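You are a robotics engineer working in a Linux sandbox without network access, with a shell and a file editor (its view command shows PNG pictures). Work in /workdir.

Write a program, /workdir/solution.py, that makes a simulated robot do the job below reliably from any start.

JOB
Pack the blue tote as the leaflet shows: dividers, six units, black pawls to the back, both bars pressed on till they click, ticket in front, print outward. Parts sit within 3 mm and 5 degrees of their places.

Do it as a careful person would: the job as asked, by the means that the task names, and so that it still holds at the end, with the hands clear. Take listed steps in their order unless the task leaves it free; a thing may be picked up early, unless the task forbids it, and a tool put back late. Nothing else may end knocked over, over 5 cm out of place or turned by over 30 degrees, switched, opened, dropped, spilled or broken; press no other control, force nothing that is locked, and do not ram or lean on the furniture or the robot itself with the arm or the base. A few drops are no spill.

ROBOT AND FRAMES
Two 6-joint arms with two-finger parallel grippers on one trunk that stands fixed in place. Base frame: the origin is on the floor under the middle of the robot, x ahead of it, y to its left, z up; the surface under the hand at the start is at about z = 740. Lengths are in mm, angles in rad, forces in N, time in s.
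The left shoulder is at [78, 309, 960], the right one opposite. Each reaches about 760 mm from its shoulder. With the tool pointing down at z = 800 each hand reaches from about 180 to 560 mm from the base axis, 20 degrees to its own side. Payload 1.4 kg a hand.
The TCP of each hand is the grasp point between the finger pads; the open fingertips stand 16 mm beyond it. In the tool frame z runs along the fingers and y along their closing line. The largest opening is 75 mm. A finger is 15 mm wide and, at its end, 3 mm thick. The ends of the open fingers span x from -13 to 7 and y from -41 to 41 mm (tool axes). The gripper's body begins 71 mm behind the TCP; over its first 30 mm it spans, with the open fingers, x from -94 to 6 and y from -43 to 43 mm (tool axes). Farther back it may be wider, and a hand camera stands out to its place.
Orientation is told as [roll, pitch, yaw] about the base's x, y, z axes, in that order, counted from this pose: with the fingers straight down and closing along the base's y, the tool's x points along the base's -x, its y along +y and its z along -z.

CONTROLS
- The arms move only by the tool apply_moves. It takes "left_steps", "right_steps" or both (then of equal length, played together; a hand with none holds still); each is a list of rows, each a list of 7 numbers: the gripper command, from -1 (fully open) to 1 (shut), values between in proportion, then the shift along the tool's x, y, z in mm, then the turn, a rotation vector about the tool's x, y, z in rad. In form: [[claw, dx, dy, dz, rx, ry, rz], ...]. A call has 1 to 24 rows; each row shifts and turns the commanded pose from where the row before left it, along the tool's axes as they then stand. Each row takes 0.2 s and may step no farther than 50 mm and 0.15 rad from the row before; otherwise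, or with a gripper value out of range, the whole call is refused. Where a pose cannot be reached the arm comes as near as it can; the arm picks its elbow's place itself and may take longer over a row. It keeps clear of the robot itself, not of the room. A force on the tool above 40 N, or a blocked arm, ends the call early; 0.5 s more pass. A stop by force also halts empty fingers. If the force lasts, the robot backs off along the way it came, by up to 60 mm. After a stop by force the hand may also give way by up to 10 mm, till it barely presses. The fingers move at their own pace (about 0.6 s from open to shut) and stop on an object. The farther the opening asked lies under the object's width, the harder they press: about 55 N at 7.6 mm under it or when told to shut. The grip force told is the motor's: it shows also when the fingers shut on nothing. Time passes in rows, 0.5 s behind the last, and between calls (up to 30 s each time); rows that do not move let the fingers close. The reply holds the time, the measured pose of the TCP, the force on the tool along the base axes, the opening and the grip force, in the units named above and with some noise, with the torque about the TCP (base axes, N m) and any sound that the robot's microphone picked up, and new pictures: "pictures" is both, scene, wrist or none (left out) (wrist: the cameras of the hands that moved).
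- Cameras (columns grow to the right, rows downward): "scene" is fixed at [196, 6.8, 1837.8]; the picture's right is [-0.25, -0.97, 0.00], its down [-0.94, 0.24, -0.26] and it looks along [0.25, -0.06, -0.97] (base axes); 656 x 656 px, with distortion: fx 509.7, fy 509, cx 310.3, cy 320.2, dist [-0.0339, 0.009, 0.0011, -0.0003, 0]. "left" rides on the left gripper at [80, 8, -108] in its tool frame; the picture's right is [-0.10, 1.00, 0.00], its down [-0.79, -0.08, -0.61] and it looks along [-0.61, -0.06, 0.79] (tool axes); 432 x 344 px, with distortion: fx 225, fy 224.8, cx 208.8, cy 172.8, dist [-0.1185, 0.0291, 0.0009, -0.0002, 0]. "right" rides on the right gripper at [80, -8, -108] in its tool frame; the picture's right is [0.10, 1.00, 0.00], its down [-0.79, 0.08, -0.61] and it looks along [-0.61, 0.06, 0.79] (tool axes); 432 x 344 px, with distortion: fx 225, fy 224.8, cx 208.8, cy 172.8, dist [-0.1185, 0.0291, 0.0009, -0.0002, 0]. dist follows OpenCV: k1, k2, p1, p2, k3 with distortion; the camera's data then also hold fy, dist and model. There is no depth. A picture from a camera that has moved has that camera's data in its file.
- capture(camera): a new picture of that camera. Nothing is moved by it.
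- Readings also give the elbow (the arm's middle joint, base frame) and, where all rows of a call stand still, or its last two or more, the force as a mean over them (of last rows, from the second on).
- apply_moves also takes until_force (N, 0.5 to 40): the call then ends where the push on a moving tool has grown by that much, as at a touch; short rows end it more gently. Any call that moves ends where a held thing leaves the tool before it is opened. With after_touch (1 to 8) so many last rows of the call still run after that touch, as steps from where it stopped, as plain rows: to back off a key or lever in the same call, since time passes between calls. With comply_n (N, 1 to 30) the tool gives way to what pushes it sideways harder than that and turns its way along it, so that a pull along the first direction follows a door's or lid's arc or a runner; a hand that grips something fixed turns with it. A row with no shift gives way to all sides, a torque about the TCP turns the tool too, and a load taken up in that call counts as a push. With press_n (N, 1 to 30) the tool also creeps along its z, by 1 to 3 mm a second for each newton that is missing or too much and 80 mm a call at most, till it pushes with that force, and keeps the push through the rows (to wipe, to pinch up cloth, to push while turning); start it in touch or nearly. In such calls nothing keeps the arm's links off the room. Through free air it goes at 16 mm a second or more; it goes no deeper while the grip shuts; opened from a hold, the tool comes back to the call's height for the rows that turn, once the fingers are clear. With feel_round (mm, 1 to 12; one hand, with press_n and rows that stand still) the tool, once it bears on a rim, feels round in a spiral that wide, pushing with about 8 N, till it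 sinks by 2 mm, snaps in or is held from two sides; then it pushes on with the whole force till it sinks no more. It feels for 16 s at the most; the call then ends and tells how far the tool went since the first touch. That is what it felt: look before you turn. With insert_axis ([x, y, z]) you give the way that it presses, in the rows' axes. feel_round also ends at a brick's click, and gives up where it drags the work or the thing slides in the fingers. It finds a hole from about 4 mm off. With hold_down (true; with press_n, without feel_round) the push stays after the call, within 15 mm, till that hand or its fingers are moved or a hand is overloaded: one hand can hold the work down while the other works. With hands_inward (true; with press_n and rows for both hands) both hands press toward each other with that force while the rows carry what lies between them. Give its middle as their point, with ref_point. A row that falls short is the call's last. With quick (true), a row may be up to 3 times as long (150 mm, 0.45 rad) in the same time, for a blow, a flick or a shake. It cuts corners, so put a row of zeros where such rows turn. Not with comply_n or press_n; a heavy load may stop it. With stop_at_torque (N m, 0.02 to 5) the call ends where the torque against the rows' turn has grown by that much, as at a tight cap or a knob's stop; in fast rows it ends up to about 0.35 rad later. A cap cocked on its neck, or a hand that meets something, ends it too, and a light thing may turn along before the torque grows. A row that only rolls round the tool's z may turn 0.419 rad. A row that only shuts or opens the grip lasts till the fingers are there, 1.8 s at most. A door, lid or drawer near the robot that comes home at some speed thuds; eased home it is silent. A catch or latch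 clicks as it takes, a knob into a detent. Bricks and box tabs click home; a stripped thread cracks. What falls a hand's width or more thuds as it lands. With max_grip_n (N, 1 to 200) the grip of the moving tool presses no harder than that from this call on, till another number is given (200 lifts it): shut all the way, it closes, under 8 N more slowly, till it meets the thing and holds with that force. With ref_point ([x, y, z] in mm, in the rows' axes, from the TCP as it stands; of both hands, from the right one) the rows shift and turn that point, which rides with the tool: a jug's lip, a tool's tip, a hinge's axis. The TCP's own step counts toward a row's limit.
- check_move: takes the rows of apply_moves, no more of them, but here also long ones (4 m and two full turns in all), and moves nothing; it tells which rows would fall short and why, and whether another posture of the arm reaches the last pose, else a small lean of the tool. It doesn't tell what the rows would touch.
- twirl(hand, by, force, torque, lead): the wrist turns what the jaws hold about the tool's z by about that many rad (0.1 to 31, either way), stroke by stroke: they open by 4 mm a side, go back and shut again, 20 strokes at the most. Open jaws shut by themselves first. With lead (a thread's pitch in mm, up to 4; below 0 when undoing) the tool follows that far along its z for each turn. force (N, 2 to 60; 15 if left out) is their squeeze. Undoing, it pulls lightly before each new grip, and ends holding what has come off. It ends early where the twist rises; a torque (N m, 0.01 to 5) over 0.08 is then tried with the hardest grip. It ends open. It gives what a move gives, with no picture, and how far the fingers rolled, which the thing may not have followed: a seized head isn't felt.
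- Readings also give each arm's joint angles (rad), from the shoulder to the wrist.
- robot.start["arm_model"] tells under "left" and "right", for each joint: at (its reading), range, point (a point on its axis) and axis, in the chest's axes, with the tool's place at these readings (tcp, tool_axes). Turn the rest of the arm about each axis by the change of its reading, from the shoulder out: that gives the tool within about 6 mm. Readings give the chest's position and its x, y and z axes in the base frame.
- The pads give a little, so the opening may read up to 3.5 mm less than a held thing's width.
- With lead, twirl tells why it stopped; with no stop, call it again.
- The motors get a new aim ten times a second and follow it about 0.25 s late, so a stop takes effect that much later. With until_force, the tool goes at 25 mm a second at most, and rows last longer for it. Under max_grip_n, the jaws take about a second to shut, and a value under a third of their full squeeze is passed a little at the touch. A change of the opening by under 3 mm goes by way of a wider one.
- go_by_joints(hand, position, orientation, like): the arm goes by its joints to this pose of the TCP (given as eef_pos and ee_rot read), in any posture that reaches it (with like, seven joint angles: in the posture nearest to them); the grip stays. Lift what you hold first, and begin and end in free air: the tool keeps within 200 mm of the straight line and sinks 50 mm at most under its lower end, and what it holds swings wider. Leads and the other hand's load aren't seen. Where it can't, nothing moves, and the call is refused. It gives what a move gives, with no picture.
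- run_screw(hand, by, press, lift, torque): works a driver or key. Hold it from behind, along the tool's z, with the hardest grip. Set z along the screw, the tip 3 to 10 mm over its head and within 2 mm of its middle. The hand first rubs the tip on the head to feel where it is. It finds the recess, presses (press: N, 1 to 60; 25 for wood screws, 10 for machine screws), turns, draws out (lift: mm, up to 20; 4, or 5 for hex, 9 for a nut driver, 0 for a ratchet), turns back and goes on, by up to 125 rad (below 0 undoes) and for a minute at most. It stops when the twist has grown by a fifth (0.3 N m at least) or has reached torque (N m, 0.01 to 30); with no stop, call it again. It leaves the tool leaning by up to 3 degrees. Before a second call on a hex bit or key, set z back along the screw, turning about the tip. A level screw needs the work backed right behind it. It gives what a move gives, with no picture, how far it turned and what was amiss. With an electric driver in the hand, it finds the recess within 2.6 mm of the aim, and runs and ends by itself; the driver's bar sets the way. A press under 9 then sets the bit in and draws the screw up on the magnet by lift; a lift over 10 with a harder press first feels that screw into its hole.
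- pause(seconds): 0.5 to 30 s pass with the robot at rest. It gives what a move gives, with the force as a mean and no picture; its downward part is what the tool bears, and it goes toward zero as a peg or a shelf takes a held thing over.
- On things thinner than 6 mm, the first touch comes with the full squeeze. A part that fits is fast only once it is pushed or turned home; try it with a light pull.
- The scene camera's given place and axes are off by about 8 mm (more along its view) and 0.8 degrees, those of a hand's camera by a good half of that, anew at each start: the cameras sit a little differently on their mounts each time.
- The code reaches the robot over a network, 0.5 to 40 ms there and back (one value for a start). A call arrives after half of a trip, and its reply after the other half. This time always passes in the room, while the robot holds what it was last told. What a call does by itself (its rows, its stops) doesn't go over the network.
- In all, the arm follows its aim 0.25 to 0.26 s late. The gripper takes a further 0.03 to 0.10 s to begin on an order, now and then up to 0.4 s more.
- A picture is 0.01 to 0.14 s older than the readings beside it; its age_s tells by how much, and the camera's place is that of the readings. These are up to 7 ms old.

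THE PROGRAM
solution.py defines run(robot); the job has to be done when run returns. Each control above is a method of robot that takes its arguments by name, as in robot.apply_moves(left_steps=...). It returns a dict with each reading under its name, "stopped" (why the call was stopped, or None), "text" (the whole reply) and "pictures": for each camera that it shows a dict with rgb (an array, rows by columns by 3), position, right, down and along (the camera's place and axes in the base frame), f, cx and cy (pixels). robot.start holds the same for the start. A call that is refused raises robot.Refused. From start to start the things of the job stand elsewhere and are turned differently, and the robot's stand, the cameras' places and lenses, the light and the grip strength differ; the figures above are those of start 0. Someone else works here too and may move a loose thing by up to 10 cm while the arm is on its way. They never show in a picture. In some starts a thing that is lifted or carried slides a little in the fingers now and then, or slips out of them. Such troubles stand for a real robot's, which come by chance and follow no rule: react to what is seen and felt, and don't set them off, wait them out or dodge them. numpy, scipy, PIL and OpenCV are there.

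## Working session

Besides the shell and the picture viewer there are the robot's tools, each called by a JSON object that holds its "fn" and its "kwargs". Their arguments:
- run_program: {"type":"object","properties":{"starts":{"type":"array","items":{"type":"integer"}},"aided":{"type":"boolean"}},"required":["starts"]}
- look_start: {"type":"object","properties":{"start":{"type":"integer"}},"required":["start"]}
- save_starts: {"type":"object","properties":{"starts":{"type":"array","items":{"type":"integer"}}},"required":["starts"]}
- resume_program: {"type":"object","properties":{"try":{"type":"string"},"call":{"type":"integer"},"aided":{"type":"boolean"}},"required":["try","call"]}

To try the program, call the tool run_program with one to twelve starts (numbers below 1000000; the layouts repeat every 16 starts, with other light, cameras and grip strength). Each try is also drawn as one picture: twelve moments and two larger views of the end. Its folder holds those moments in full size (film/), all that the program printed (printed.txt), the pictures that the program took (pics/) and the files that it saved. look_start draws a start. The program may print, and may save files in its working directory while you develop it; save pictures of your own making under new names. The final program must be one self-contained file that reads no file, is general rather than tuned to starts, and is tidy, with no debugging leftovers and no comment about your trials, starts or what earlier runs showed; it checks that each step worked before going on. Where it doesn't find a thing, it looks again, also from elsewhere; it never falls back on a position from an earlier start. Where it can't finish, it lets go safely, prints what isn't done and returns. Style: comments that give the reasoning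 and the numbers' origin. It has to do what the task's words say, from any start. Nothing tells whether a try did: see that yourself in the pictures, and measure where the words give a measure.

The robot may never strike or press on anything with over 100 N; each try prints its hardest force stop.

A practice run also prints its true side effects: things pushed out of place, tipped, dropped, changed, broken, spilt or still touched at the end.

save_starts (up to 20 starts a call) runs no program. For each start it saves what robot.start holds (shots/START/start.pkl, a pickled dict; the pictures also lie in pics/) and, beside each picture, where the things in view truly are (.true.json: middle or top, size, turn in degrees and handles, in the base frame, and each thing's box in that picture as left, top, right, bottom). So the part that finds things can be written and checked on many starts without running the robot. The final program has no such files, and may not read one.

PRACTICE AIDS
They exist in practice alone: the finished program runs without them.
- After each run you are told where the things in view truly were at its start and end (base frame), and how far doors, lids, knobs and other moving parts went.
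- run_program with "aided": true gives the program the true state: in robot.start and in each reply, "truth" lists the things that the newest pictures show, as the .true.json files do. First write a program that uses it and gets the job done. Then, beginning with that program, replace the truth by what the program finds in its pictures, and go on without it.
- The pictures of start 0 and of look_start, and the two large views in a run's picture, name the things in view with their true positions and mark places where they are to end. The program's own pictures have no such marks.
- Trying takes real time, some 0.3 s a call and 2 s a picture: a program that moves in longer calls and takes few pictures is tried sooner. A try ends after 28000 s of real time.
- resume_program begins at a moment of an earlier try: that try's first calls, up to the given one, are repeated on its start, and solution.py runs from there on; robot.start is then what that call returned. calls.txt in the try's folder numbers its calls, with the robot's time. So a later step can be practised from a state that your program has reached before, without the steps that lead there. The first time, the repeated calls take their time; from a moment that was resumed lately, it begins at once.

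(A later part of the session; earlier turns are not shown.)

```bash
cd /workdir; cat src/c_vision.py src/d_arm.py
```

```text
# ----------------------------------------------------------------------------
# Seeing: fit the shapes' edges to a picture and update the belief
# ----------------------------------------------------------------------------


class Thing:
    """A rigid thing that stands in the room or rides with a carrier: a hand or the tote."""

    def __init__(self, belief, name, shape):
        self.belief, self.name, self.shape = belief, name, shape
        self.block = belief.add(np.zeros(6))
        self.carrier, self.nominal = None, None

    def put(self, frame, sigmas, carrier=None):
        """Forget the pose and start from frame, given in the room. The sigmas (mm and rad)
        count along the carrier's axes."""
        self.carrier = carrier
        self.nominal = inv(carrier.locate()[0]) @ frame if carrier else frame
        self.belief.reset(self.block, np.array(sigmas, float))

    def unsettle(self, sigmas):
        """It may have shifted and turned by so much: in a hand, about the fingertips."""
        lever = self.nominal[:3, 3] - (0, 0, 8) if isinstance(self.carrier, Arm) else np.zeros(3)
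        spread = np.diag(np.array(sigmas, float))
        spread[:3, 3:] = np.cross(spread[3:, 3:], lever).T
        self.belief.cov[self.block, self.block] += spread @ spread.T

    def locate(self):
        parent, motion = self.carrier.locate() if self.carrier else (np.eye(4), None)
        return self.belief.frame(parent, motion, self.nominal, self.block)

    @property
    def frame(self):
        return self.locate()[0]


class View:
    """One picture with its lens, and a function that locates its camera."""

    def __init__(self, picture, locate):
        self.image = picture["rgb"].astype(np.float32)
        self.focal = np.array([picture["f"], picture.get("fy", picture["f"])])
        self.centre = np.array([picture["cx"], picture["cy"]])
        self.dist = np.array(picture.get("dist", np.zeros(5)), float)
        self.locate = locate

    def pixels(self, local):
        """Pixels of points given in the camera's frame (OpenCV's lens model)."""
        x, y = np.moveaxis(local[..., :2] / np.maximum(local[..., 2:], 1e-3), -1, 0)
        k1, k2, p1, p2, k3 = self.dist
        r = np.minimum(x * x + y * y, 4.0)
        gain = 1 + r * (k1 + r * (k2 + r * k3))
        bent = [x * gain + 2 * p1 * x * y + p2 * (r + 2 * x * x),
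                y * gain + 2 * p2 * x * y + p1 * (r + 2 * y * y)]
        return np.stack(bent, -1) * self.focal + self.centre

    def project(self, points):
        return self.pixels(place(inv(self.locate()[0]), points))

    def inside(self, pixels, border=3):
        size = np.array(self.image.shape[1::-1])
        return ((pixels > border) & (pixels < size - 1 - border)).all(-1)

    def sample(self, pixels):
        maps = pixels.astype(np.float32).reshape(len(pixels), -1, 2)
        colours = cv2.remap(self.image, maps, None, cv2.INTER_CUBIC,
                            borderMode=cv2.BORDER_REPLICATE)
        return colours.reshape(pixels.shape[:-1] + (3,))


def camera_pose(picture):
    axes = np.array([picture["right"], picture["down"], picture["along"]], float).T
    return pose(picture["position"], Rotation.from_matrix(axes).as_matrix())


def trace_all(bodies, origin, rays):
    """Shape.trace over (shape, frame) pairs, with the table's wood under them all."""
    depth = np.where(rays[:, 2] < 0, (TABLE_Z - 1 - origin[2]) / (rays[:, 2] - 1e-9), np.inf)
    material = np.where(rays[:, 2] < 0, MATERIAL["wood"], MATERIAL["other"])
    top, owner = np.zeros(len(rays), bool), np.full(len(rays), -1)
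    for k, (shape, frame) in enumerate(bodies):
        hit = shape.trace(place(inv(frame), origin), rays @ frame[:3, :3])
        nearer = hit[0] < depth
        depth[nearer], material[nearer], top[nearer] = (part[nearer] for part in hit)
        owner[nearer] = k
    return depth, material, top, owner


class Edges:
    """The visible edge samples of some things in one view, and the picture across each."""

    STEP = 0.5  # px between the values of a profile

    def __init__(self, view, things, hiding):
        self.view, self.things = view, things
        camera = view.locate()[0]
        origin = camera[:3, 3]
        frames = [thing.frame for thing in things]
        self.owner = np.concatenate([np.full(len(t.shape.points), k) for k, t in enumerate(things)])
        self.local = np.concatenate([t.shape.points for t in things])
        self.weights = np.concatenate([t.shape.weights for t in things])
        points = np.concatenate([place(f, t.shape.points) for f, t in zip(frames, things)])
        tangents = np.concatenate([t.shape.tangents @ f[:3, :3].T for f, t in zip(frames, things)])
        seen_from = place(inv(camera), points)
        across = np.cross(unit_vectors(points - origin), tangents)
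        # An edge that points nearly at the camera has no clear direction in the picture.
        keep = np.nonzero((seen_from[:, 2] > 25) & view.inside(view.pixels(seen_from))
                          & (np.linalg.norm(across, axis=1) > 0.25))[0]
        points, tangents = points[keep], tangents[keep]
        across = unit_vectors(across[keep]) * seen_from[keep, 2:] / view.focal[0]  # one pixel

        # What lies on the edge, and 1.5 and 3.5 px to each side of it?
        rays = np.concatenate([points + k * across for k in (-1.5, 0, 1.5, -3.5, 3.5)]) - origin
        bodies = [(t.shape, f) for t, f in zip(things, frames)] + hiding
        depth, material, top, body = (part.reshape(5, -1) for part in trace_all(bodies, origin, rays))
        ahead = (1 - depth) * np.linalg.norm(points - origin, axis=1)  # mm in front of the edge
        own = body == self.owner[keep]
        clear = (ahead[1] < 1.5) & ((ahead < 8) | own).all(0) & (own[0] | own[2])
        # A faint edge within one colour is drowned by a change of colour close by.
        clear &= (material[0] != material[2]) | (material[3:] == material[0]).all(0)
        swap = (own[2] & ~own[0]) | (own[2] & (ahead[2] > ahead[0]))
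        rows = np.arange(len(keep))
        inner, outer = np.where(swap, 2, 0), np.where(swap, 0, 2)
        self.choose_cues(material[inner, rows][clear], material[outer, rows][clear],
                         top[inner, rows][clear], top[outer, rows][clear])
        keep, points = keep[clear], points[clear]
        self.owner, self.local, self.weights = self.owner[keep], self.local[keep], self.weights[keep]
        self.pixels = view.project(points)
        self.along = unit_vectors(view.project(points + 0.1 * tangents[clear]) - self.pixels)
        outward = view.project(points + np.where(swap, -1, 1)[clear, None] * across[clear]) - self.pixels
        self.normal = unit_vectors(outward - self.along * (outward * self.along).sum(1, keepdims=True))

    def choose_cues(self, inner, outer, inner_top, outer_top):
        """Between unlike hues, use the colour mix that is blind to the shading of the inner
        side. Between like hues use brightness, with its sign where that is known."""
        a, b = unit_vectors(RGB[inner]), unit_vectors(RGB[outer])
        alike = (a * b).sum(1, keepdims=True)
        # Yellow is so bright that it is better told from the other side, in light or shade.
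        blind = np.where((inner == MATERIAL["yellow"])[:, None], b * alike - a, b - a * alike)
        self.by_hue = np.linalg.norm(blind, axis=1) > 0.15
        self.by_hue &= (inner != MATERIAL["black"]) & (outer != MATERIAL["black"])
        self.mix = np.where(self.by_hue[:, None], unit_vectors(blind), a)
        ratio = np.log(RGB[outer].sum(1) / RGB[inner].sum(1))
        lit_from_above = (inner == outer) * (1.0 * outer_top - inner_top)
        self.sign = np.where(self.by_hue, 1, np.where(abs(ratio) > 0.5, np.sign(ratio), lit_from_above))

    def predict(self):
        """Each sample's offset from where its profile was taken, and its slope by the unknowns."""
        camera, camera_motion = self.view.locate()
        back = inv(camera)
        offsets = np.zeros(len(self.owner))
        slopes = np.zeros((len(self.owner), camera_motion.shape[1]))
        for k, thing in enumerate(self.things):
            mine = self.owner == k
            frame, motion = thing.locate()
            points = place(frame, self.local[mine])
            probes = place(back, points + 0.05 * np.r_[np.zeros((1, 3)), np.eye(3)][:, None])
            across = ((self.view.pixels(probes) - self.pixels[mine]) * self.normal[mine]).sum(-1)
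            gradient = (across[1:] - across[0]).T / 0.05
            offsets[mine] = across[0]
            slopes[mine] = np.c_[gradient, np.cross(points, gradient)] @ (motion - camera_motion)
        return offsets, slopes

    def measure(self, reach):
        """Profiles across the edges: score (0 to 1) tells how much a place looks like the
        edge, slope is the plain gradient, whose peak gives its place."""
        self.offsets = np.arange(-np.ceil(reach) - 3, np.ceil(reach) + 3.1, self.STEP)
        middle = self.pixels[:, None] + self.offsets[:, None] * self.normal[:, None]
        colours = np.mean([self.view.sample(middle + k * self.along[:, None]) for k in (-1.2, 0, 1.2)], 0)
        channel = (colours * self.mix[:, None]).sum(-1)
        bright = np.linalg.norm(colours, axis=-1) + 30
        cue = np.where(self.by_hue[:, None], channel / bright / 0.04, np.log(bright) / 0.07)
        score, self.slope = (
            np.where(self.sign[:, None] == 0, abs(change), change * self.sign[:, None])
            for change in (gaussian_filter1d(values, 0.8 / self.STEP, order=1, mode="nearest") / self.STEP
                           for values in (cue, channel)))
        self.score = np.tanh(np.maximum(score, 0)) * self.view.inside(middle, 1)
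        peak = np.zeros(score.shape, bool)
        peak[:, 1:-1] = (self.slope[:, 1:-1] >= self.slope[:, :-2]) & (self.slope[:, 1:-1] > self.slope[:, 2:])
        self.score *= peak & (self.slope > 1.0)

    def match(self, expected, width):
        """The best edge near each expected offset, and its score."""
        nearness = np.exp(-0.5 * ((self.offsets - expected[:, None]) / width) ** 2)
        best = np.clip((self.score * nearness).argmax(1), 1, len(self.offsets) - 2)
        rows = np.arange(len(best))
        before, at, after = (self.slope[rows, best + k] for k in (-1, 0, 1))
        fraction = np.clip(0.5 * (before - after) / np.minimum(before - 2 * at + after, -1e-6), -1, 1)
        return self.offsets[best] + self.STEP * fraction, self.score[rows, best]

    def search(self, spread, centre, scale, rng):
        """The likeliest draw from the prior, sought within some scale of the draw centre,
        at which the profiles were taken. spread turns draws into offsets (px).

        Annealing: draws are rated on blurred scores, and the best are shaken and
        rated again on sharper ones.
        """
        size = np.sqrt(np.mean(spread**2, 0))
        steps = rng.normal(size=(900, len(size))) * np.minimum(1.2, scale / (size + 1e-9))
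        steps[0] = 0
        worth = np.where(self.by_hue, 1.0, 0.5) * np.sqrt(self.weights)
        worth *= 60 / worth.sum()  # a full match outweighs any draw that the prior allows
        blur = max(min(size.max(), scale) / 4, 1.0)
        while True:
            cells = blur / self.STEP
            scores = gaussian_filter1d(maximum_filter1d(self.score, 2 * int(cells) + 1), cells * 0.6)
            index = np.rint((steps @ spread.T - self.offsets[0]) / self.STEP).astype(int)
            rating = scores[np.arange(len(scores)), np.clip(index, 0, len(self.offsets) - 1)] @ worth
            best = steps[np.argsort(0.5 * ((centre + steps) ** 2).sum(1) - rating)[:45]]
            if blur < 0.6:
                return best[0]
            shake = np.minimum(blur / (size + 1e-9), 0.6) * rng.normal(size=(855, len(size)))
            steps = np.r_[best, np.repeat(best, 19, 0) + shake * rng.uniform(0.3, 1.2, (855, 1))]
            blur *= 0.75


EDGE_SIGMA = 0.6  # px: with it a whole edge errs by 0.35 px, as rounded rims do
SURE = 0.72  # right fits find 0.7 to 0.9 of the edges, half-right ones under 0.6


class Fit:
    """One try to fit things to a view. The belief's mean is prior + root @ draw."""

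    def __init__(self, belief, view, things, hiding, root, rng):
        prior = belief.mean.copy()
        self.draw, self.shares, self.rating = np.zeros(len(prior)), {}, 0.0
        for scale in (np.inf, 5.0, 0.0, 0.0):  # px; edges are chosen anew after each stage
            belief.mean = prior + root @ self.draw
            self.edges = edges = Edges(view, things, hiding())
            if len(edges.owner) < 8:
                self.shares = {}
                break
            spread = edges.predict()[1] @ root
            doubt = np.percentile(np.linalg.norm(spread, axis=1), 90)
            if scale == np.inf:
                self.doubt = doubt
            if scale and doubt > 0.8:
                edges.measure(min(3.5 * min(doubt, scale) + 2, 110))
                axes = np.linalg.svd(spread, full_matrices=False)[2][:6 * len(things)]
                self.draw += axes.T @ edges.search(spread @ axes.T, axes @ self.draw, scale, rng)
            else:
                edges.measure(4)
            for width in (3.0, 2.0, 2.0, 1.4, 1.4) if scale else (1.4, 1.2, 1.0):
                belief.mean = prior + root @ self.draw
                self.refine(root, width)
            if doubt <= 0.8 and scale < np.inf:
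                break
        belief.mean = prior

    def refine(self, root, width):
        """A robust Gauss-Newton step toward the edges found within width (px)."""
        edges = self.edges
        expected, slopes = edges.predict()
        found, score = edges.match(expected, width)
        spread, self.miss = slopes @ root, found - expected
        weights = edges.weights * score / EDGE_SIGMA**2 / (1 + (self.miss / (0.6 * width)) ** 2) ** 2
        self.normal = np.eye(len(self.draw)) + spread.T @ (spread * weights[:, None])
        self.draw = np.linalg.solve(self.normal, spread.T @ (weights * (self.miss + spread @ self.draw)))
        self.good = (abs(self.miss) < 1.0) & (score > 0.3)
        self.shares = {}
        for k, thing in enumerate(edges.things):
            mine = edges.owner == k
            if mine.sum() >= 8:
                self.shares[thing] = np.average(self.good[mine], weights=edges.weights[mine])
        self.rating = np.average(self.good, weights=edges.weights) - self.draw @ self.draw / 300


def observe(belief, view, things, hiding, accept=0.5):
    """Update the belief from one picture, and give the share of edges found of each thing
    that is in view. Nothing changes unless all of those reach the share accept.

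    hiding() lists the (shape, frame) pairs of all else that may cover an edge.
    """
    rng = np.random.default_rng(0)
    values, vectors = np.linalg.eigh(belief.cov)
    root = vectors * np.sqrt(np.maximum(values, 0))
    fits = [Fit(belief, view, things, hiding, root, rng)]
    while len(fits) < 4 and fits[-1].shares and fits[-1].rating < SURE and fits[0].doubt > 2:
< truncated lines 281-331 >
...a poses: bend per N m of
# weight, and backlash (the link trails the motor's last motion).
BEND = np.array([0.0, 0.8, 2.5, 1.3, 10.0, 0.0]) * 1e-3
BACKLASH = np.array([2.9, 1.3, 0.0, 1.2, 2.5, 2.5]) * 1e-3
OFFSET_SIGMA = np.array([10, 10, 10, 60, 35, 45]) * 1e-3  # the task: mostly 2 to 6 degrees
SLOP_SIGMA = np.array([1.0, 0.8, 0.8, 1.5, 1.5, 3.0]) * 1e-3  # what the fit leaves
STAND_PITCH = -0.013
OPEN = 75.0


class Trouble(Exception):
    """A step did not work."""


def tool_reading(reply, name):
    return pose(reply[name + "_eef_pos"],
                Rotation.from_euler("xyz", reply[name + "_ee_rot"]).as_matrix() @ DOWN)


class HandPart:
    """A finger (sign 1 or -1: its side along the tool's y) or the palm (sign 0)."""

    def __init__(self, arm, sign):
        self.arm, self.sign, self.name = arm, sign, f"{arm.name} hand {sign}"
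        self.shape = finger_shape(sign, sign == arm.side) if sign else palm_shape(arm.side)

    def locate(self):
        tool, motion = self.arm.locate()
        return tool @ pose((0, self.sign * self.arm.opening / 2, 0)), motion

    @property
    def frame(self):
        return self.locate()[0]


class Arm:
    def __init__(self, rig, name):
        self.rig, self.belief, self.name, self.side = rig, rig.belief, name, SIDE[name]
        start = rig.robot.start
        self.offsets = self.belief.add(OFFSET_SIGMA)
        self.stand_error = self.belief.add([2.5, 3.5, 2.5, 0.002, 0.004, 0.002])
        # The task has the fingertips off by only some millimetres, so the shoulder's
        # place makes up for most of what the wrist's offset does on its 230 mm lever.
        self.belief.tie(self.stand_error, self.offsets.start + 3, [230, 0, -45, 0, 0, 0])
        self.bend = self.belief.add(0.3 * BEND + 3e-4)
        self.backlash = self.belief.add(np.array([1, 0.5, 0.3, 1, 1, 3]) * 1e-3)
        self.slop = self.belief.add(SLOP_SIGMA)
        self.mount_error = self.belief.add([4, 3, 5, 0.008, 0.008, 0.008])
        self.command = tool_reading(start, name)
        self.mount = inv(self.command) @ camera_pose(start["pictures"][name])
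        self.joints = inverse(self.side, self.command)
        self.play = np.zeros(6)  # -1 to 1: the side of its backlash that each motor is on
        self.opening, self.asked_opening = start[name + "_gripper_width"], OPEN
        self.middle, self.friction = BAND_MIDDLE, FRICTION
        self.force, self.held, self.adrift = np.zeros(3), None, False
        self.parts = [HandPart(self, sign) for sign in (1, -1, 0)]

    def advance(self, joints):
        step = joints - self.joints
        self.play = np.clip(self.play + step / 0.003, -1, 1)
        # The unexplained error is new after a joint has gone some 0.15 rad.
        self.belief.fade(self.slop, np.exp(-abs(step) / 0.15), SLOP_SIGMA)
        self.joints = joints

    def read(self, reply):
        reading = tool_reading(reply, self.name)
        self.advance(inverse(self.side, reading))
        self.opening = reply[self.name + "_gripper_width"]
        self.force = np.array(reply[self.name + "_ft_force"])

    def true_joints(self, joints, play):
        mean = self.belief.mean
        weight = gravity_torques(*forward(self.side, joints))
        return (joints + mean[self.offsets] + mean[self.slop] + (BEND + mean[self.bend]) * weight
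                - (BACKLASH + mean[self.backlash]) * play), weight

    def stand(self):
        nominal = pose(shoulder(self.side), rot((0, STAND_PITCH, 0)))
        stand, motion = self.belief.frame(np.eye(4), None, nominal, self.stand_error)
        return stand @ pose(-shoulder(self.side)), motion

    def locate(self, joints=None, play=None):
        """The tool's true pose, and its motion by the unknowns."""
        joints = self.joints if joints is None else joints
        play = self.play if play is None else play
        angles, weight = self.true_joints(joints, play)
        tool, points, directions = forward(self.side, angles)
        base, motion = self.stand()
        directions = directions @ base[:3, :3].T
        twists = np.c_[np.cross(place(base, points), directions), directions].T
        motion[:, self.offsets] = motion[:, self.slop] = twists
        motion[:, self.bend] = twists * weight
        motion[:, self.backlash] = -twists * play
        return base @ tool, motion

    @property
    def tool(self):
        return self.locate()[0]

    def locate_camera(self):
        return self.belief.frame(*self.locate(), self.mount, self.mount_error)

    def view(self, picture):
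        """A picture tells the camera's read pose more finely than a reply tells the tool's."""
        self.advance(inverse(self.side, camera_pose(picture) @ inv(self.mount)))
        return View(picture, self.locate_camera)

    def joints_for(self, tool, play=0.0):
        """The readings at which the tool truly has this pose."""
        angles = inverse(self.side, inv(self.stand()[0]) @ tool)
        joints = angles - self.belief.mean[self.offsets]
        return joints + angles - self.true_joints(joints, play)[0]

    def margin(self, tools):
        return joint_margin(inverse(self.side, inv(self.stand()[0]) @ tools) - self.belief.mean[self.offsets])

    def outline(self, opening, signs=(1, -1, 0)):
        """Points on the hand's parts, in the tool's frame."""
        return np.concatenate([part.shape.outline + (0, part.sign * opening / 2, 0)
                               for part in self.parts if part.sign in signs])

    def balls(self, joints):
        """Centres and radii of balls that cover the arm: its links first, then the hand."""
        tool, points, _ = forward(self.side, joints + self.belief.mean[self.offsets])
        tool, points = self.stand()[0] @ tool, place(self.stand()[0], points)
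        links = [np.linspace(points[k], points[k + 1], n) for k, n in ((1, 6), (2, 6), (3, 2))]
        hand = place(tool, [(-44, 0, -125), (-65, 0, -80), (-10, 0, -85), (-20, 0, -35), (0, 0, 0),
                            (45, 0, -122), (86, 0, -118)])
        return np.concatenate(links + [hand]), np.r_[[45] * 6, [42] * 6, 40, 40, 45, 65, 65, 60, 42, 25, 30]

    def rows_to(self, joints):
        """Rows that take the command to these joint angles, each within a row's limits."""
        goal = forward(self.side, joints)[0]
        turn = rotvec(self.command[:3, :3].T @ goal[:3, :3])
        shift = goal[:3, 3] - self.command[:3, 3]
        count = int(max(np.linalg.norm(shift) / 49, np.linalg.norm(turn) / 0.148)) + 1
        rows = [[self.claw, *((self.command[:3, :3] @ rot(turn * k / count)).T @ shift / count).tolist(),
                 *(turn / count).tolist()] for k in range(count)]
        self.command = goal
        return rows

    def send(self, commands):
        """Play joint commands."""
        rows = [row for joints in commands for row in self.rows_to(joints)]
        for first in range(0, len(rows), 24):
            self.play_rows(rows[first:first + 24])

    def play_rows(self, rows):
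        reply = self.rig.call("apply_moves", **{self.name + "_steps": rows})
        if reply["stopped"] or "commanded pose is now" in reply["text"] or "out of reach" in reply["text"]:
            self.command, self.adrift = tool_reading(reply, self.name), True
            if self.held and "left the tool" in reply["text"]:
                self.held.lose()
            raise Trouble(f"the {self.name} arm did not get there: {reply['stopped']}")

    def rehome(self):
        """After a stop the command is known only roughly; in free air this sets it anew."""
        self.command, self.adrift = forward(self.side, self.joints)[0], False
        angles = Rotation.from_matrix(self.command[:3, :3] @ DOWN).as_euler("xyz")
        with contextlib.suppress(self.rig.robot.Refused):
            self.rig.call("go_by_joints", hand=self.name, position=self.command[:3, 3].tolist(),
                          orientation=angles.tolist())

    def follow(self, path, touching=False):
        """Lead each moving joint by its friction; then return the command to the middle of
        the friction band, so that the arm does not creep."""
        stale = np.exp(-abs(path[-1] - self.joints).max() / 0.6)
        self.middle = BAND_MIDDLE + stale * (self.middle - BAND_MIDDLE)
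        commands, heading = [], np.zeros(6)
        for joints in path:
            moving = abs(joints - self.joints) > LEAST_STEP
            heading = np.where(moving, np.sign(joints - self.joints), heading)
            commands.append(joints + self.middle + self.friction * heading)
            self.advance(np.where(moving, joints, self.joints))
        self.send(commands + 2 * commands[-1:] + [path[-1] + self.middle])
        if not touching:
            self.learn(path[-1] - self.joints, heading)

    def learn(self, miss, heading):
        """What is missed in free air tells where the friction band lies in this posture. A
        miss that hardly moves the tool (under 70 mm per rad: a nearly straight elbow) is
        not chased, for the robot takes poses and not joint angles."""
        tool, motion = self.locate()
        twists = motion[:, self.offsets].T
        slopes = np.c_[twists[:, :3] + np.cross(twists[:, 3:], tool[:3, 3]), 150 * twists[:, 3:]]
        felt = slopes @ slopes.T
        miss = np.linalg.solve(felt + 70**2 * np.eye(6), felt @ miss) * abs(heading)
        miss *= 0.02 / max(abs(miss).max(), 0.02)
        self.middle = np.clip(self.middle + 0.6 * miss, -FRICTION - 0.01, FRICTION + 0.01)
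        self.friction = np.clip(self.friction + 0.25 * miss * heading, 0.7 * FRICTION, 1.4 * FRICTION)

    def relax(self):
        """Stop pushing."""
        self.send([self.joints + self.middle])

    def hovering(self, goal, height):
        """The pose from which the shoulder's lift alone comes down to goal by height."""
        joints = self.joints_for(goal)
        joints[1] -= height / np.linalg.norm((goal[:3, 3] - shoulder(self.side))[:2])
        return self.locate(joints, np.zeros(6))[0]

    def landing(self, goal, keys):
        """Where the shoulder's lift alone brings the key points (tool frame) level with
        goal: the joints there, what the points and the tool's turn then miss, and how
        the joints change that."""
        joints, play = self.joints.copy(), np.where(np.arange(6) == 1, 1.0, self.play)
        for _ in range(3):
            tool, motion = self.locate(joints, play)
            twists, points = motion[:, self.offsets].T, place(tool, keys)
            slopes = twists[:, None, :3] + np.cross(twists[:, None, 3:], points)
            miss = place(goal, keys) - points
            joints[1] += miss[:, 2].mean() / slopes[1, :, 2].mean()
        # Uneven height counts less than a miss sideways, a turn like a miss at 40 mm.
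        miss = np.r_[(miss * (1, 1, 0.25)).ravel(), 40 * rotvec(goal[:3, :3] @ tool[:3, :3].T)]
        return joints, miss, np.c_[(slopes * (1, 1, 0.25)).reshape(6, -1), 40 * twists[:, 3:]].T

    def aim(self, goal, keys, tolerance):
        """Trim the hovering arm for a landing. Joints that stand still keep their angles
        exactly, so this is far finer than a straight move of all joints."""
        for _ in range(7):
            _, miss, slopes = self.landing(goal, keys)
            if abs(miss[:-3]).max() < tolerance:
                return True
            used = np.ones(6, bool)
            for _ in range(2):  # the second time without the steps that are too small to make
                step = np.linalg.lstsq(np.r_[slopes * used, np.diag(RELUCTANCE)], np.r_[miss, np.zeros(6)], None)[0]
                used &= (abs(step) > LEAST_STEP) | (np.arange(6) == 1)
            step[1] = 0.0
            if not step[used].any():
                break
            self.follow([self.joints + step * used])
        return False

    def land(self, goal, keys, beyond):
        """Come down by the shoulder alone, and lean on what is met as if to go beyond (mm)."""
        joints = self.landing(shifted(goal, -beyond * UP), keys)[0]
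        count = int(abs(joints[1] - self.joints[1]) / 0.006) + 1
        self.follow(np.linspace(self.joints, joints, count + 1)[1:], touching=True)

    def push(self, point, force):
        """Bear down on point with this force (N). Each joint is led by the twist of its own
        spring: a command that merely lies deeper would bend the soft wrist and push sideways."""
        twists = self.locate()[1][:, self.offsets].T
        torques = -1e-3 * force * (twists[:, :3] + np.cross(twists[:, 3:], point))[:, 2]
        lead = torques / STIFFNESS + self.friction * np.clip(torques / STIFFNESS / self.friction, -1, 1)
        self.send([self.joints + self.middle + share * lead for share in (0.5, 0.8, 1, 1, 1)])

    def line_path(self, goal, step=20.0, start=None):
        """Straight in the room, to a true pose."""
        start = self.tool if start is None else start
        turn, shift = rotvec(start[:3, :3].T @ goal[:3, :3]), goal[:3, 3] - start[:3, 3]
        count = int(max(np.linalg.norm(shift), 300 * np.linalg.norm(turn)) / step) + 2
        shares = np.sin(0.5 * np.pi * np.arange(1, count + 1) / count)
        poses = [pose(start[:3, 3] + s * shift, start[:3, :3] @ rot(s * turn)) for s in shares]
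        path, play, last = [], self.play, self.joints_for(start, self.play)
        for tool in poses:
            play = np.clip(play + (self.joints_for(tool, play) - last) / 0.003, -1, 1)
            last = self.joints_for(tool, play)
            path.append(last)
        return path

    def tool_for(self, frame):
        """The tool's pose that brings what it holds to frame."""
        return frame @ inv(self.held.frame) @ self.tool

    def move(self, goal, step=20.0, touching=False):
        self.follow(self.line_path(goal, step), touching)

    def set_opening(self, opening):
        self.asked_opening = opening
        self.play_rows([[self.claw, 0, 0, 0, 0, 0, 0]])

    @property
    def claw(self):
        return float(np.clip(1 - 2 * self.asked_opening / OPEN, -1, 1))


def joint_path(corners, step):
    """Straight legs in joint space, each with a gentle start and end."""
    legs = []
    for start, goal in zip(corners, corners[1:]):
        count = int(abs(goal - start).max() / step * 1.4) + 2
        shares = 0.5 - 0.5 * np.cos(np.pi * np.arange(1, count + 1) / count)
        legs.append(start + shares[:, None] * (goal - start))
    return np.concatenate(legs)


class Rig:
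    """The robot with its cameras, and the belief about it and about the things."""

    def __init__(self, robot):
        self.robot, self.belief = robot, Belief()
        self.arms = {name: Arm(self, name) for name in SIDE}
        self.heard = ""

    def call(self, control, **arguments):
        reply = getattr(self.robot, control)(**arguments)
        for arm in self.arms.values():
            arm.read(reply)
        self.heard += reply["text"]
        return reply
```

```bash
cd /workdir; tail -40 src/c_vision.py; head -16 src/d_arm.py; cat src/e_bench.py src/e_parts.py src/f_find.py
```

```text
    fits = [Fit(belief, view, things, hiding, root, rng)]
    while len(fits) < 4 and fits[-1].shares and fits[-1].rating < SURE and fits[0].doubt > 2:
        fits.append(Fit(belief, view, things, hiding, root, rng))
    view.fit = best = max(fits, key=lambda fit: fit.rating)
    if best.shares and min(best.shares.values()) >= accept:
        belief.mean = belief.mean + root @ best.draw
        belief.cov = root @ np.linalg.solve(best.normal, root.T)
    return best.shares


def sweep(view, shape, height, centre, radius, yaws, bodies):
    """Coarse search for an upright shape whose frame lies at this height: its likeness (up
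    to 1) and frame at the best few places within radius of centre, the best first.

    The picture is flattened onto the plane of the shape's middle and correlated with
    a rendering of the shape at centre, among the other bodies.
    """
    origin, cell = view.locate()[0][:3, 3], 2.0
    middle = np.r_[centre[:2], height + (shape.low[2] + shape.high[2]) / 2]
    size = np.linalg.norm(np.maximum(-shape.low, shape.high)[:2]) + 12
    half, extra = int(size / cell), int(radius / cell)
    steps = cell * np.arange(-half - extra, half + extra + 1)
    points = middle + np.stack(np.meshgrid(steps, steps, [0.0], indexing="ij"), -1)[:, :, 0]
    pixels = view.project(points)
    ground = np.sqrt(np.maximum(view.sample(pixels), 0))  # the root tames highlights
    rays = points[extra:-extra, extra:-extra].reshape(-1, 3) - origin
    likeness = []
    for yaw in yaws:
        _, material, top, owner = trace_all([(shape, flat(*centre[:2], height, yaw))] + bodies, origin, rays)
        colours = np.sqrt(RGB[material] * np.where(top | (owner < 0), 1.0, 0.6)[:, None])
        template = cv2.GaussianBlur(colours.reshape(2 * half + 1, -1, 3).astype(np.float32), (0, 0), 0.8)
        mask = cv2.dilate((owner == 0).reshape(2 * half + 1, -1).astype(np.uint8), np.ones((11, 11)))
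        likeness.append(cv2.matchTemplate(ground, template, cv2.TM_CCOEFF_NORMED, mask=mask))
    likeness = np.nan_to_num(np.array(likeness), posinf=0) * view.inside(pixels[half:-half, half:-half])
    best = likeness.max(0)
    apart = int(min(shape.high[:2] - shape.low[:2]) / cell) | 1
    peaks = np.argwhere((best == cv2.dilate(best, np.ones((apart, apart)))) & (best > 0))
    peaks = sorted(peaks, key=lambda peak: -best[tuple(peak)])[:12]
    return [(best[i, j], flat(*(centre[:2] + cell * (np.array([i, j]) - extra)), height,
                              yaws[likeness[:, i, j].argmax()])) for i, j in peaks]


# ----------------------------------------------------------------------------
# The arms: where they truly are, and how to bring them to a pose
# ----------------------------------------------------------------------------

# Friction: a joint moves once its command is this far (rad) from the band's middle.
FRICTION = np.array([6.5, 26.5, 17.5, 22.5, 19.5, 14.0]) * 1e-3
BAND_MIDDLE = np.array([-0.5, -4.5, -1.5, -1.5, -0.5, 0.0]) * 1e-3
STIFFNESS = np.array([80, 80, 80, 10, 10, 10.0])  # N m per rad
LEAST_STEP = np.array([0.7, 1.5, 6.0, 1.5, 1.5, 1.5]) * 1e-3  # smaller ones come out by chance
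RELUCTANCE = np.array([30, 0, 150, 30, 30, 15.0])  # mm per rad: the elbow is the coarsest to trim
# How links depart from their motors, fitted to hand-camera poses: bend per N m of
# weight, and backlash (the link trails the motor's last motion).
BEND = np.array([0.0, 0.8, 2.5, 1.3, 10.0, 0.0]) * 1e-3
BACKLASH = np.array([2.9, 1.3, 0.0, 1.2, 2.5, 2.5]) * 1e-3


# ----------------------------------------------------------------------------
# The bench: what stands where, looking at it, and moving clear of it
# ----------------------------------------------------------------------------

TUCKED = np.array([0.0, 0.0, 1.75, 1.25, np.pi / 2, 0.0])  # hand high, near the shoulder
PARK_SWING = -0.9  # rad outward: the arm then hides nothing from the scene camera


class Bench(Rig):
    def __init__(self, robot):
        super().__init__(robot)
        self.left, self.right = self.arms["left"], self.arms["right"]
        self.scene_error = self.belief.add([5, 5, 10, 0.011, 0.011, 0.011])
        self.things = []
        self.shares = {}  # of each thing's edges that the last look found

    def add(self, kind, *arguments):
        self.things.append(kind(self.belief, *arguments))
        return self.things[-1]

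    def located(self, but=()):
        return [thing for thing in self.things if thing.nominal is not None and thing not in but]

    def other(self, arm):
        return self.right if arm is self.left else self.left

    def picture(self, arm=None):
        """A new view from this arm's camera, or from the scene camera."""
        name = arm.name if arm else "scene"
        picture = self.robot.capture(camera=name)["pictures"][name]
        if arm:
            return arm.view(picture)
        return View(picture, lambda: self.belief.frame(np.eye(4), None, camera_pose(picture), self.scene_error))

    def bodies(self, but=()):
        parts = [part for arm in self.arms.values() for part in arm.parts if part not in but]
        return [(thing.shape, thing.frame) for thing in self.located(but) + parts]

    def see(self, view, needed, helpers=(), accept=0.55):
        """Fit things to a view; true if all that are needed were found. The helpers pin
        the camera down, and are left out where they do not fit."""
        things, self.shares = [*needed, *helpers], {}
        while things:
            shares = observe(self.belief, view, things, lambda: self.bodies(things), accept)
            self.shares.update(shares)
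            poor = [thing for thing, share in shares.items() if share < accept]
            if not poor:
                return bool(shares) and all(thing in shares for thing in needed)
            if all(thing in needed for thing in poor):
                break
            things = [thing for thing in things if thing in needed or thing not in poor]
        return False

    def gap(self, points, but=(), far=40.0):
        """The least distance of these points from the table and the things, up to far."""
        least = min(far, points[:, 2].min() - TABLE_Z)
        for thing in self.located(but):
            if not isinstance(thing.carrier, Arm):
                local = place(inv(thing.frame), points)
                local = local[((local > thing.shape.low - least) & (local < thing.shape.high + least)).all(1)]
                if len(local):
                    least = min(least, thing.shape.distance(local).min())
        return least

    def arm_gap(self, arm, joints, other_joints=None):
        """The distance between the two arms."""
        other = self.other(arm)
        mine, radii = arm.balls(joints)
        theirs, other_radii = other.balls(other.joints if other_joints is None else other_joints)
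        return (np.linalg.norm(mine[:, None] - theirs, axis=-1) - radii[:, None] - other_radii).min()

    def clearance(self, arm, joints):
        """The least distance of the arm, and of what it holds, from everything else."""
        tool = arm.locate(joints)[0]
        points = place(tool, arm.outline(max(arm.opening, arm.asked_opening)))
        if arm.held:
            load = place(tool @ inv(arm.tool) @ arm.held.frame, arm.held.shape.outline)
            centres, radii = self.other(arm).balls(self.other(arm).joints)
            if (np.linalg.norm(load[::10, None] - centres, axis=-1) < radii + 10).any():
                return 0.0
            points = np.r_[points, load]
        links = arm.balls(joints)[0][6:14]
        return min(self.gap(points), self.gap(links, far=80.0) - 40, self.arm_gap(arm, joints))

    def route(self, arm, goal):
        """Corners in joint space of a clear way to goal: straight, or with the ends drawn in."""
        start = arm.joints
        needed = min(18.0, self.clearance(arm, start) - 2, self.clearance(arm, goal) - 2)
        draws = sorted(itertools.product((0, 0.15, 0.35, 0.65, 1), repeat=2), key=sum)
        for shares in draws:
            tucked = [np.r_[end[0], end[1:4] + share * (TUCKED - end)[1:4], end[4:]]
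                      for end, share in zip((start, goal), shares) if share]
            corners = [start, *tucked, goal]
            if all(self.clearance(arm, joints) >= needed for joints in joint_path(corners, 0.07)):
                return corners
        return None

    def go(self, arm, goal):
        """Travel to these joint angles; the other arm makes room if it must."""
        corners = self.route(arm, goal) if self.arm_gap(arm, goal) > 15 else None
        if not corners and self.park(self.other(arm)):
            corners = self.route(arm, goal)
        if not corners:
            raise Trouble(f"the {arm.name} arm has no clear way")
        if arm.adrift:
            arm.rehome()
        if abs(goal - arm.joints).max() > 0.02:
            arm.follow(joint_path(corners, 0.1))

    def travel(self, arm, tool):
        self.go(arm, arm.joints_for(tool))

    def park(self, arm):
        """True if the arm had to move."""
        goal = np.r_[PARK_SWING, TUCKED[1:]]
        corners = abs(arm.joints - goal).max() > 0.1 and self.route(arm, goal)
        if corners:
            arm.follow(joint_path(corners, 0.1))
        return bool(corners)

    def vantage(self, arm, target, yaw, distance, lean=0.0):
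        """A clear tool pose, near this yaw and lean, that shows target just short of the
        fingertips (24 degrees off the tool's z; the tips are at 31)."""
        aim = arm.mount[:3, 3] + distance * np.array([-np.sin(24 * DEG), 0, np.cos(24 * DEG)])
        changes = itertools.product(np.arange(-90, 91, 15) * DEG, np.arange(-20, 61, 10) * DEG)
        for turn, more in sorted(changes, key=lambda change: np.hypot(change[0], 1.5 * change[1])):
            axes = hand_axes(yaw + turn, lean + more)
            tool = pose(target - axes @ aim, axes)
            if arm.margin(tool) > 0.02 and self.gap(place(tool, arm.outline(OPEN))) > 22:
                return tool
        return None

    def view_from(self, arm, target, yaw, distance, lean=0.0):
        tool = self.vantage(arm, target, yaw, distance, lean)
        if tool is None:
            return None
        self.travel(arm, tool)
        return self.picture(arm)


# ----------------------------------------------------------------------------
# The parts, and the ways to grip them
# ----------------------------------------------------------------------------

LEANS = np.arange(-30, 61, 5) * DEG
TIP = np.array([0.0, 0.0, 16.5])  # the middle of the fingertips' ends, 13 mm wide


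def grip_at(x, y, lowest, yaw, lean):
    """A tool pose with the fingertips' ends at x, y, their lower corner at this height."""
    axes = hand_axes(yaw, lean)
    return pose((x, y, lowest + 6.5 * abs(np.sin(lean))) - axes @ TIP, axes)


class Part(Thing):
    """grips are tool poses in the part's frame, each with its cost. width is what the
    fingers close on, opening what they come down with."""

    def set_grips(self, rated, width, opening):
        self.costs, self.grips = (np.array(column) for column in zip(*rated))
        self.width, self.opening = width, opening

    def lose(self):
        """Its pose is unknown from now on; last_seen is where to start looking."""
        self.last_seen = self.frame
        if isinstance(self.carrier, Arm):
            self.carrier.held = None
        self.carrier = self.nominal = None

    def keys(self, arm):
        """The points that have to hit their places, in the frame of the tool that holds it."""
        return place(inv(arm.tool) @ self.frame, self.tips)

    def take(self, arm):
        """From now on it rides in this hand, squared up and centred by the fingers."""
        held = inv(arm.tool) @ self.frame
        held = pose(TIP, rot(self.squaring(held[:3, :3]))) @ pose(-TIP) @ held
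        held[1, 3] = 0.0
        self.put(arm.tool @ held, [0.7, 0.25, 0.7, 0.006, 0.008, 0.006], arm)
        arm.held = self


class Strip(Part):
    """A divider, bar or ticket: pinched across, with the fingertips at one of these depths
    below its top. A shallow grip lets the hand lean farther, and so reach farther."""

    spin = 0.03  # the flat pads leave it no turn about the fingers

    def __init__(self, belief, name, shape, depths):
        super().__init__(belief, name, shape)
        end, half, top = shape.high
        self.tips = np.array([(s * min(end, SOCKET_X), 0, shape.low[2]) for s in (1, -1)])
        rated = []
        for x, yaw, lean, depth in itertools.product(np.arange(-110, 111, 10.0), (0, np.pi), LEANS, depths):
            middle = x - depth * np.tan(lean) * np.cos(yaw) / 2  # of what the pads cover
            if abs(middle) < end - 18:
                rated.append(((middle / 55) ** 2 + (lean / 0.6) ** 2 + (1.5 - 1.5 * depth / depths[0]),
                              grip_at(x, 0, top - depth, yaw, lean)))
        self.set_grips(rated, 2 * half, 2 * half + 12)

    def squaring(self, axes):
        return np.cross(axes[:, 1], (0, np.sign(axes[1, 1]), 0))


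class Unit(Part):
    """Gripped by its tube from any side; low on it, unless the pawl's cup is in the way."""

    spin = 1.0  # the round tube can roll between the pads

    def __init__(self, belief):
        super().__init__(belief, "unit", unit_shape())
        self.tips = np.c_[ring(0, 0, 25, 3), np.zeros(3)]
        rated = []
        for lowest, yaw, lean in itertools.product((33.0, 39.5), np.arange(0, 360, 10) * DEG, LEANS):
            beyond = 9 * np.sin(lean) - 2  # so that the tube's axis crosses the pads
            rated.append(((lowest - 33) / 13 + (lean / 0.6) ** 2,
                          grip_at(beyond * np.cos(yaw), beyond * np.sin(yaw), lowest, yaw, lean)))
        self.set_grips(rated, 2 * TUBE_RADIUS, 2 * TUBE_RADIUS + 16)

    def squaring(self, axes):
        return np.cross(axes[:, 2], axes[:, 2] * (1, 0, 1))


# ----------------------------------------------------------------------------
# Finding the things
# ----------------------------------------------------------------------------

BENCH_MIDDLE = np.array([500.0, 0.0])  # of what both arms reach


def standing(shift, turn):
    """Sigmas of a thing that stands on something level."""
    return np.array([shift, shift, 0.3, 0.002, 0.002, turn])


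class Survey(Bench):
    def __init__(self, robot):
        super().__init__(robot)
        self.tote, self.rack = self.add(Thing, "tote", tote_shape()), self.add(Thing, "rack", rack_shape())
        self.leaflet = self.add(Thing, "leaflet", leaflet_shape())
        self.long = self.add(Strip, "long divider", divider_shape(LONG), (22, 16, 11))
        self.shorts = [self.add(Strip, "short divider", divider_shape(SHORT), (22, 16, 11)) for _ in range(2)]
        self.units = [self.add(Unit) for _ in range(6)]
        self.bars = [self.add(Strip, "bar", bar_shape(), (9.5,)) for _ in range(2)]
        self.ticket = self.add(Strip, "ticket", ticket_shape(), (20,))

    def survey(self):
        for name, arm in self.arms.items():
            self.see(arm.view(self.robot.start["pictures"][name]), arm.parts)
        for arm in sorted(self.arms.values(), key=lambda arm: -arm.side * arm.tool[1, 3]):
            self.park(arm)
        scene = self.picture()
        self.find_tote(scene)
        self.expect_rack()
        self.calibrate(self.left)
        self.park(self.left)
        self.calibrate(self.right)
        self.find_rack_parts(scene)
        self.find_units(scene)

    def find_tote(self, scene):
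        for likeness, frame in sweep(scene, self.tote.shape, TABLE_Z, BENCH_MIDDLE, 280,
                                     np.arange(-24, 25, 6) * DEG, [])[:2]:
            self.tote.put(frame, standing(25, 0.05))
            if likeness > 0.25 and self.see(scene, [self.tote]):
                return
        raise Trouble("the tote was not found")

    def expect_rack(self):
        """Rack and leaflet belong to the packing station, as the tote's place does."""
        station = flat(*self.tote.frame[:2, 3], TABLE_Z)
        self.leaflet.put(station, np.zeros(6))
        self.rack.put(shifted(station, (*RACK_FROM_TOTE, 0)), standing(15, 0.02))
        on_rack = [(self.long, 0, LONG_ROW, RACK_TOP, 0), (self.ticket, *TICKET_CLIP, RACK_TOP, np.pi / 2)]
        on_rack += [(bar, 0, row, RACK_TOP, 0) for bar, row in zip(self.bars, BAR_ROWS)]
        for thing, *at in on_rack:
            thing.put(self.rack.frame @ flat(*at), standing(3, 0.015), self.rack)

    def calibrate(self, arm):
        """Views of the tote in unlike postures tell how the arm departs from its readings."""
        good = 0
        for yaw, lean, distance in ((0, 10, 290), (-55, 15, 260), (45, 15, 260), (0, 35, 260),
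                                    (-30, 0, 300), (20, 25, 300), (-80, 20, 260)):
            target = place(self.tote.frame, (-20, 30 * arm.side, 40))
            view = self.view_from(arm, target, yaw * arm.side * DEG, distance, lean * DEG)
            if view and self.see(view, [self.tote], accept=0.65):
                self.see(view, arm.parts)
                good += 1
            if good == 4:
                return
        if good < 2:
            raise Trouble(f"the {arm.name} hand's camera does not find the tote")

    def find_rack_parts(self, scene):
        """The scene picture gives the rack roughly, by its yellow bars. A view along the
        dividers tells their rows, one from the side how far along they stand."""
        self.see(scene, [self.tote], self.bars)
        arm, known = self.right, [self.long, self.ticket, *self.bars]
        for x, yaw, lean in ((-30, 0, 0), (10, 80, 10), (10, 10, 0), (0, 60, 10)):
            view = self.view_from(arm, place(self.rack.frame, (x, 45, 50)), yaw * DEG, 250, lean * DEG)
            if view:
                self.rack.unsettle(standing(2, 0.004))
                self.see(view, [], [self.rack, self.tote, *known])
                places = [self.rack.frame @ flat(SHORT_X - 10, y, RACK_TOP) for y in np.arange(16, 100, 7)]
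                for short in self.shorts:
                    if short.nominal is None:
                        self.choose(view, short, places, [10, 4, 0.3, 0.004, 0.002, 0.035], self.rack)
                    else:
                        short.unsettle([8, 0.5, 0, 0, 0, 0.005])
                        self.see(view, [short])
            if yaw > 45 and all(short.nominal is not None for short in self.shorts):
                break

    def choose(self, view, thing, frames, sigmas, carrier=None):
        """Of several guesses, keep the one that ends best on the picture's edges, but not on
        those of another thing."""
        before, ends = self.belief.copy(), []
        for frame in frames:
            thing.put(frame, sigmas, carrier)
            if self.stands_alone(thing) and self.see(view, [thing], accept=0.62) and self.stands_alone(thing):
                ends.append((view.fit.rating, thing.nominal, self.belief.copy()))
            self.belief.restore(before)
        _, thing.nominal, state = max(ends, key=lambda end: end[0], default=(0, None, before))
        self.belief.restore(state)
        return bool(ends)

    def stands_alone(self, thing):
        return self.gap(place(thing.frame, [(0, 0, thing.shape.high[2] - 2)]), [thing]) > 6

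    def find_units(self, scene):
        """Give each unit that is not located one of the likely places in this view."""
        lost = [unit for unit in self.units if unit.nominal is None]
        shape, centre = self.units[0].shape, place(self.tote.frame, (50, 290, 0))
        for likeness, frame in sweep(scene, shape, TABLE_Z, centre, 280, np.arange(8) * 45 * DEG, []):
            if lost and likeness > 0.5 and self.gap(place(frame, [(0, 0, 45)])) > 30:
                for likeness, frame in sweep(scene, shape, TABLE_Z, frame[:3, 3], 14, np.arange(24) * 15 * DEG, [])[:1]:
                    lost[0].put(frame, standing(4, 0.12))
                    if likeness > 0.62:
                        self.see(scene, lost[:1])
                        lost.pop(0).unsettle(standing(2, 0.03))
                    else:
                        lost[0].nominal = None
```

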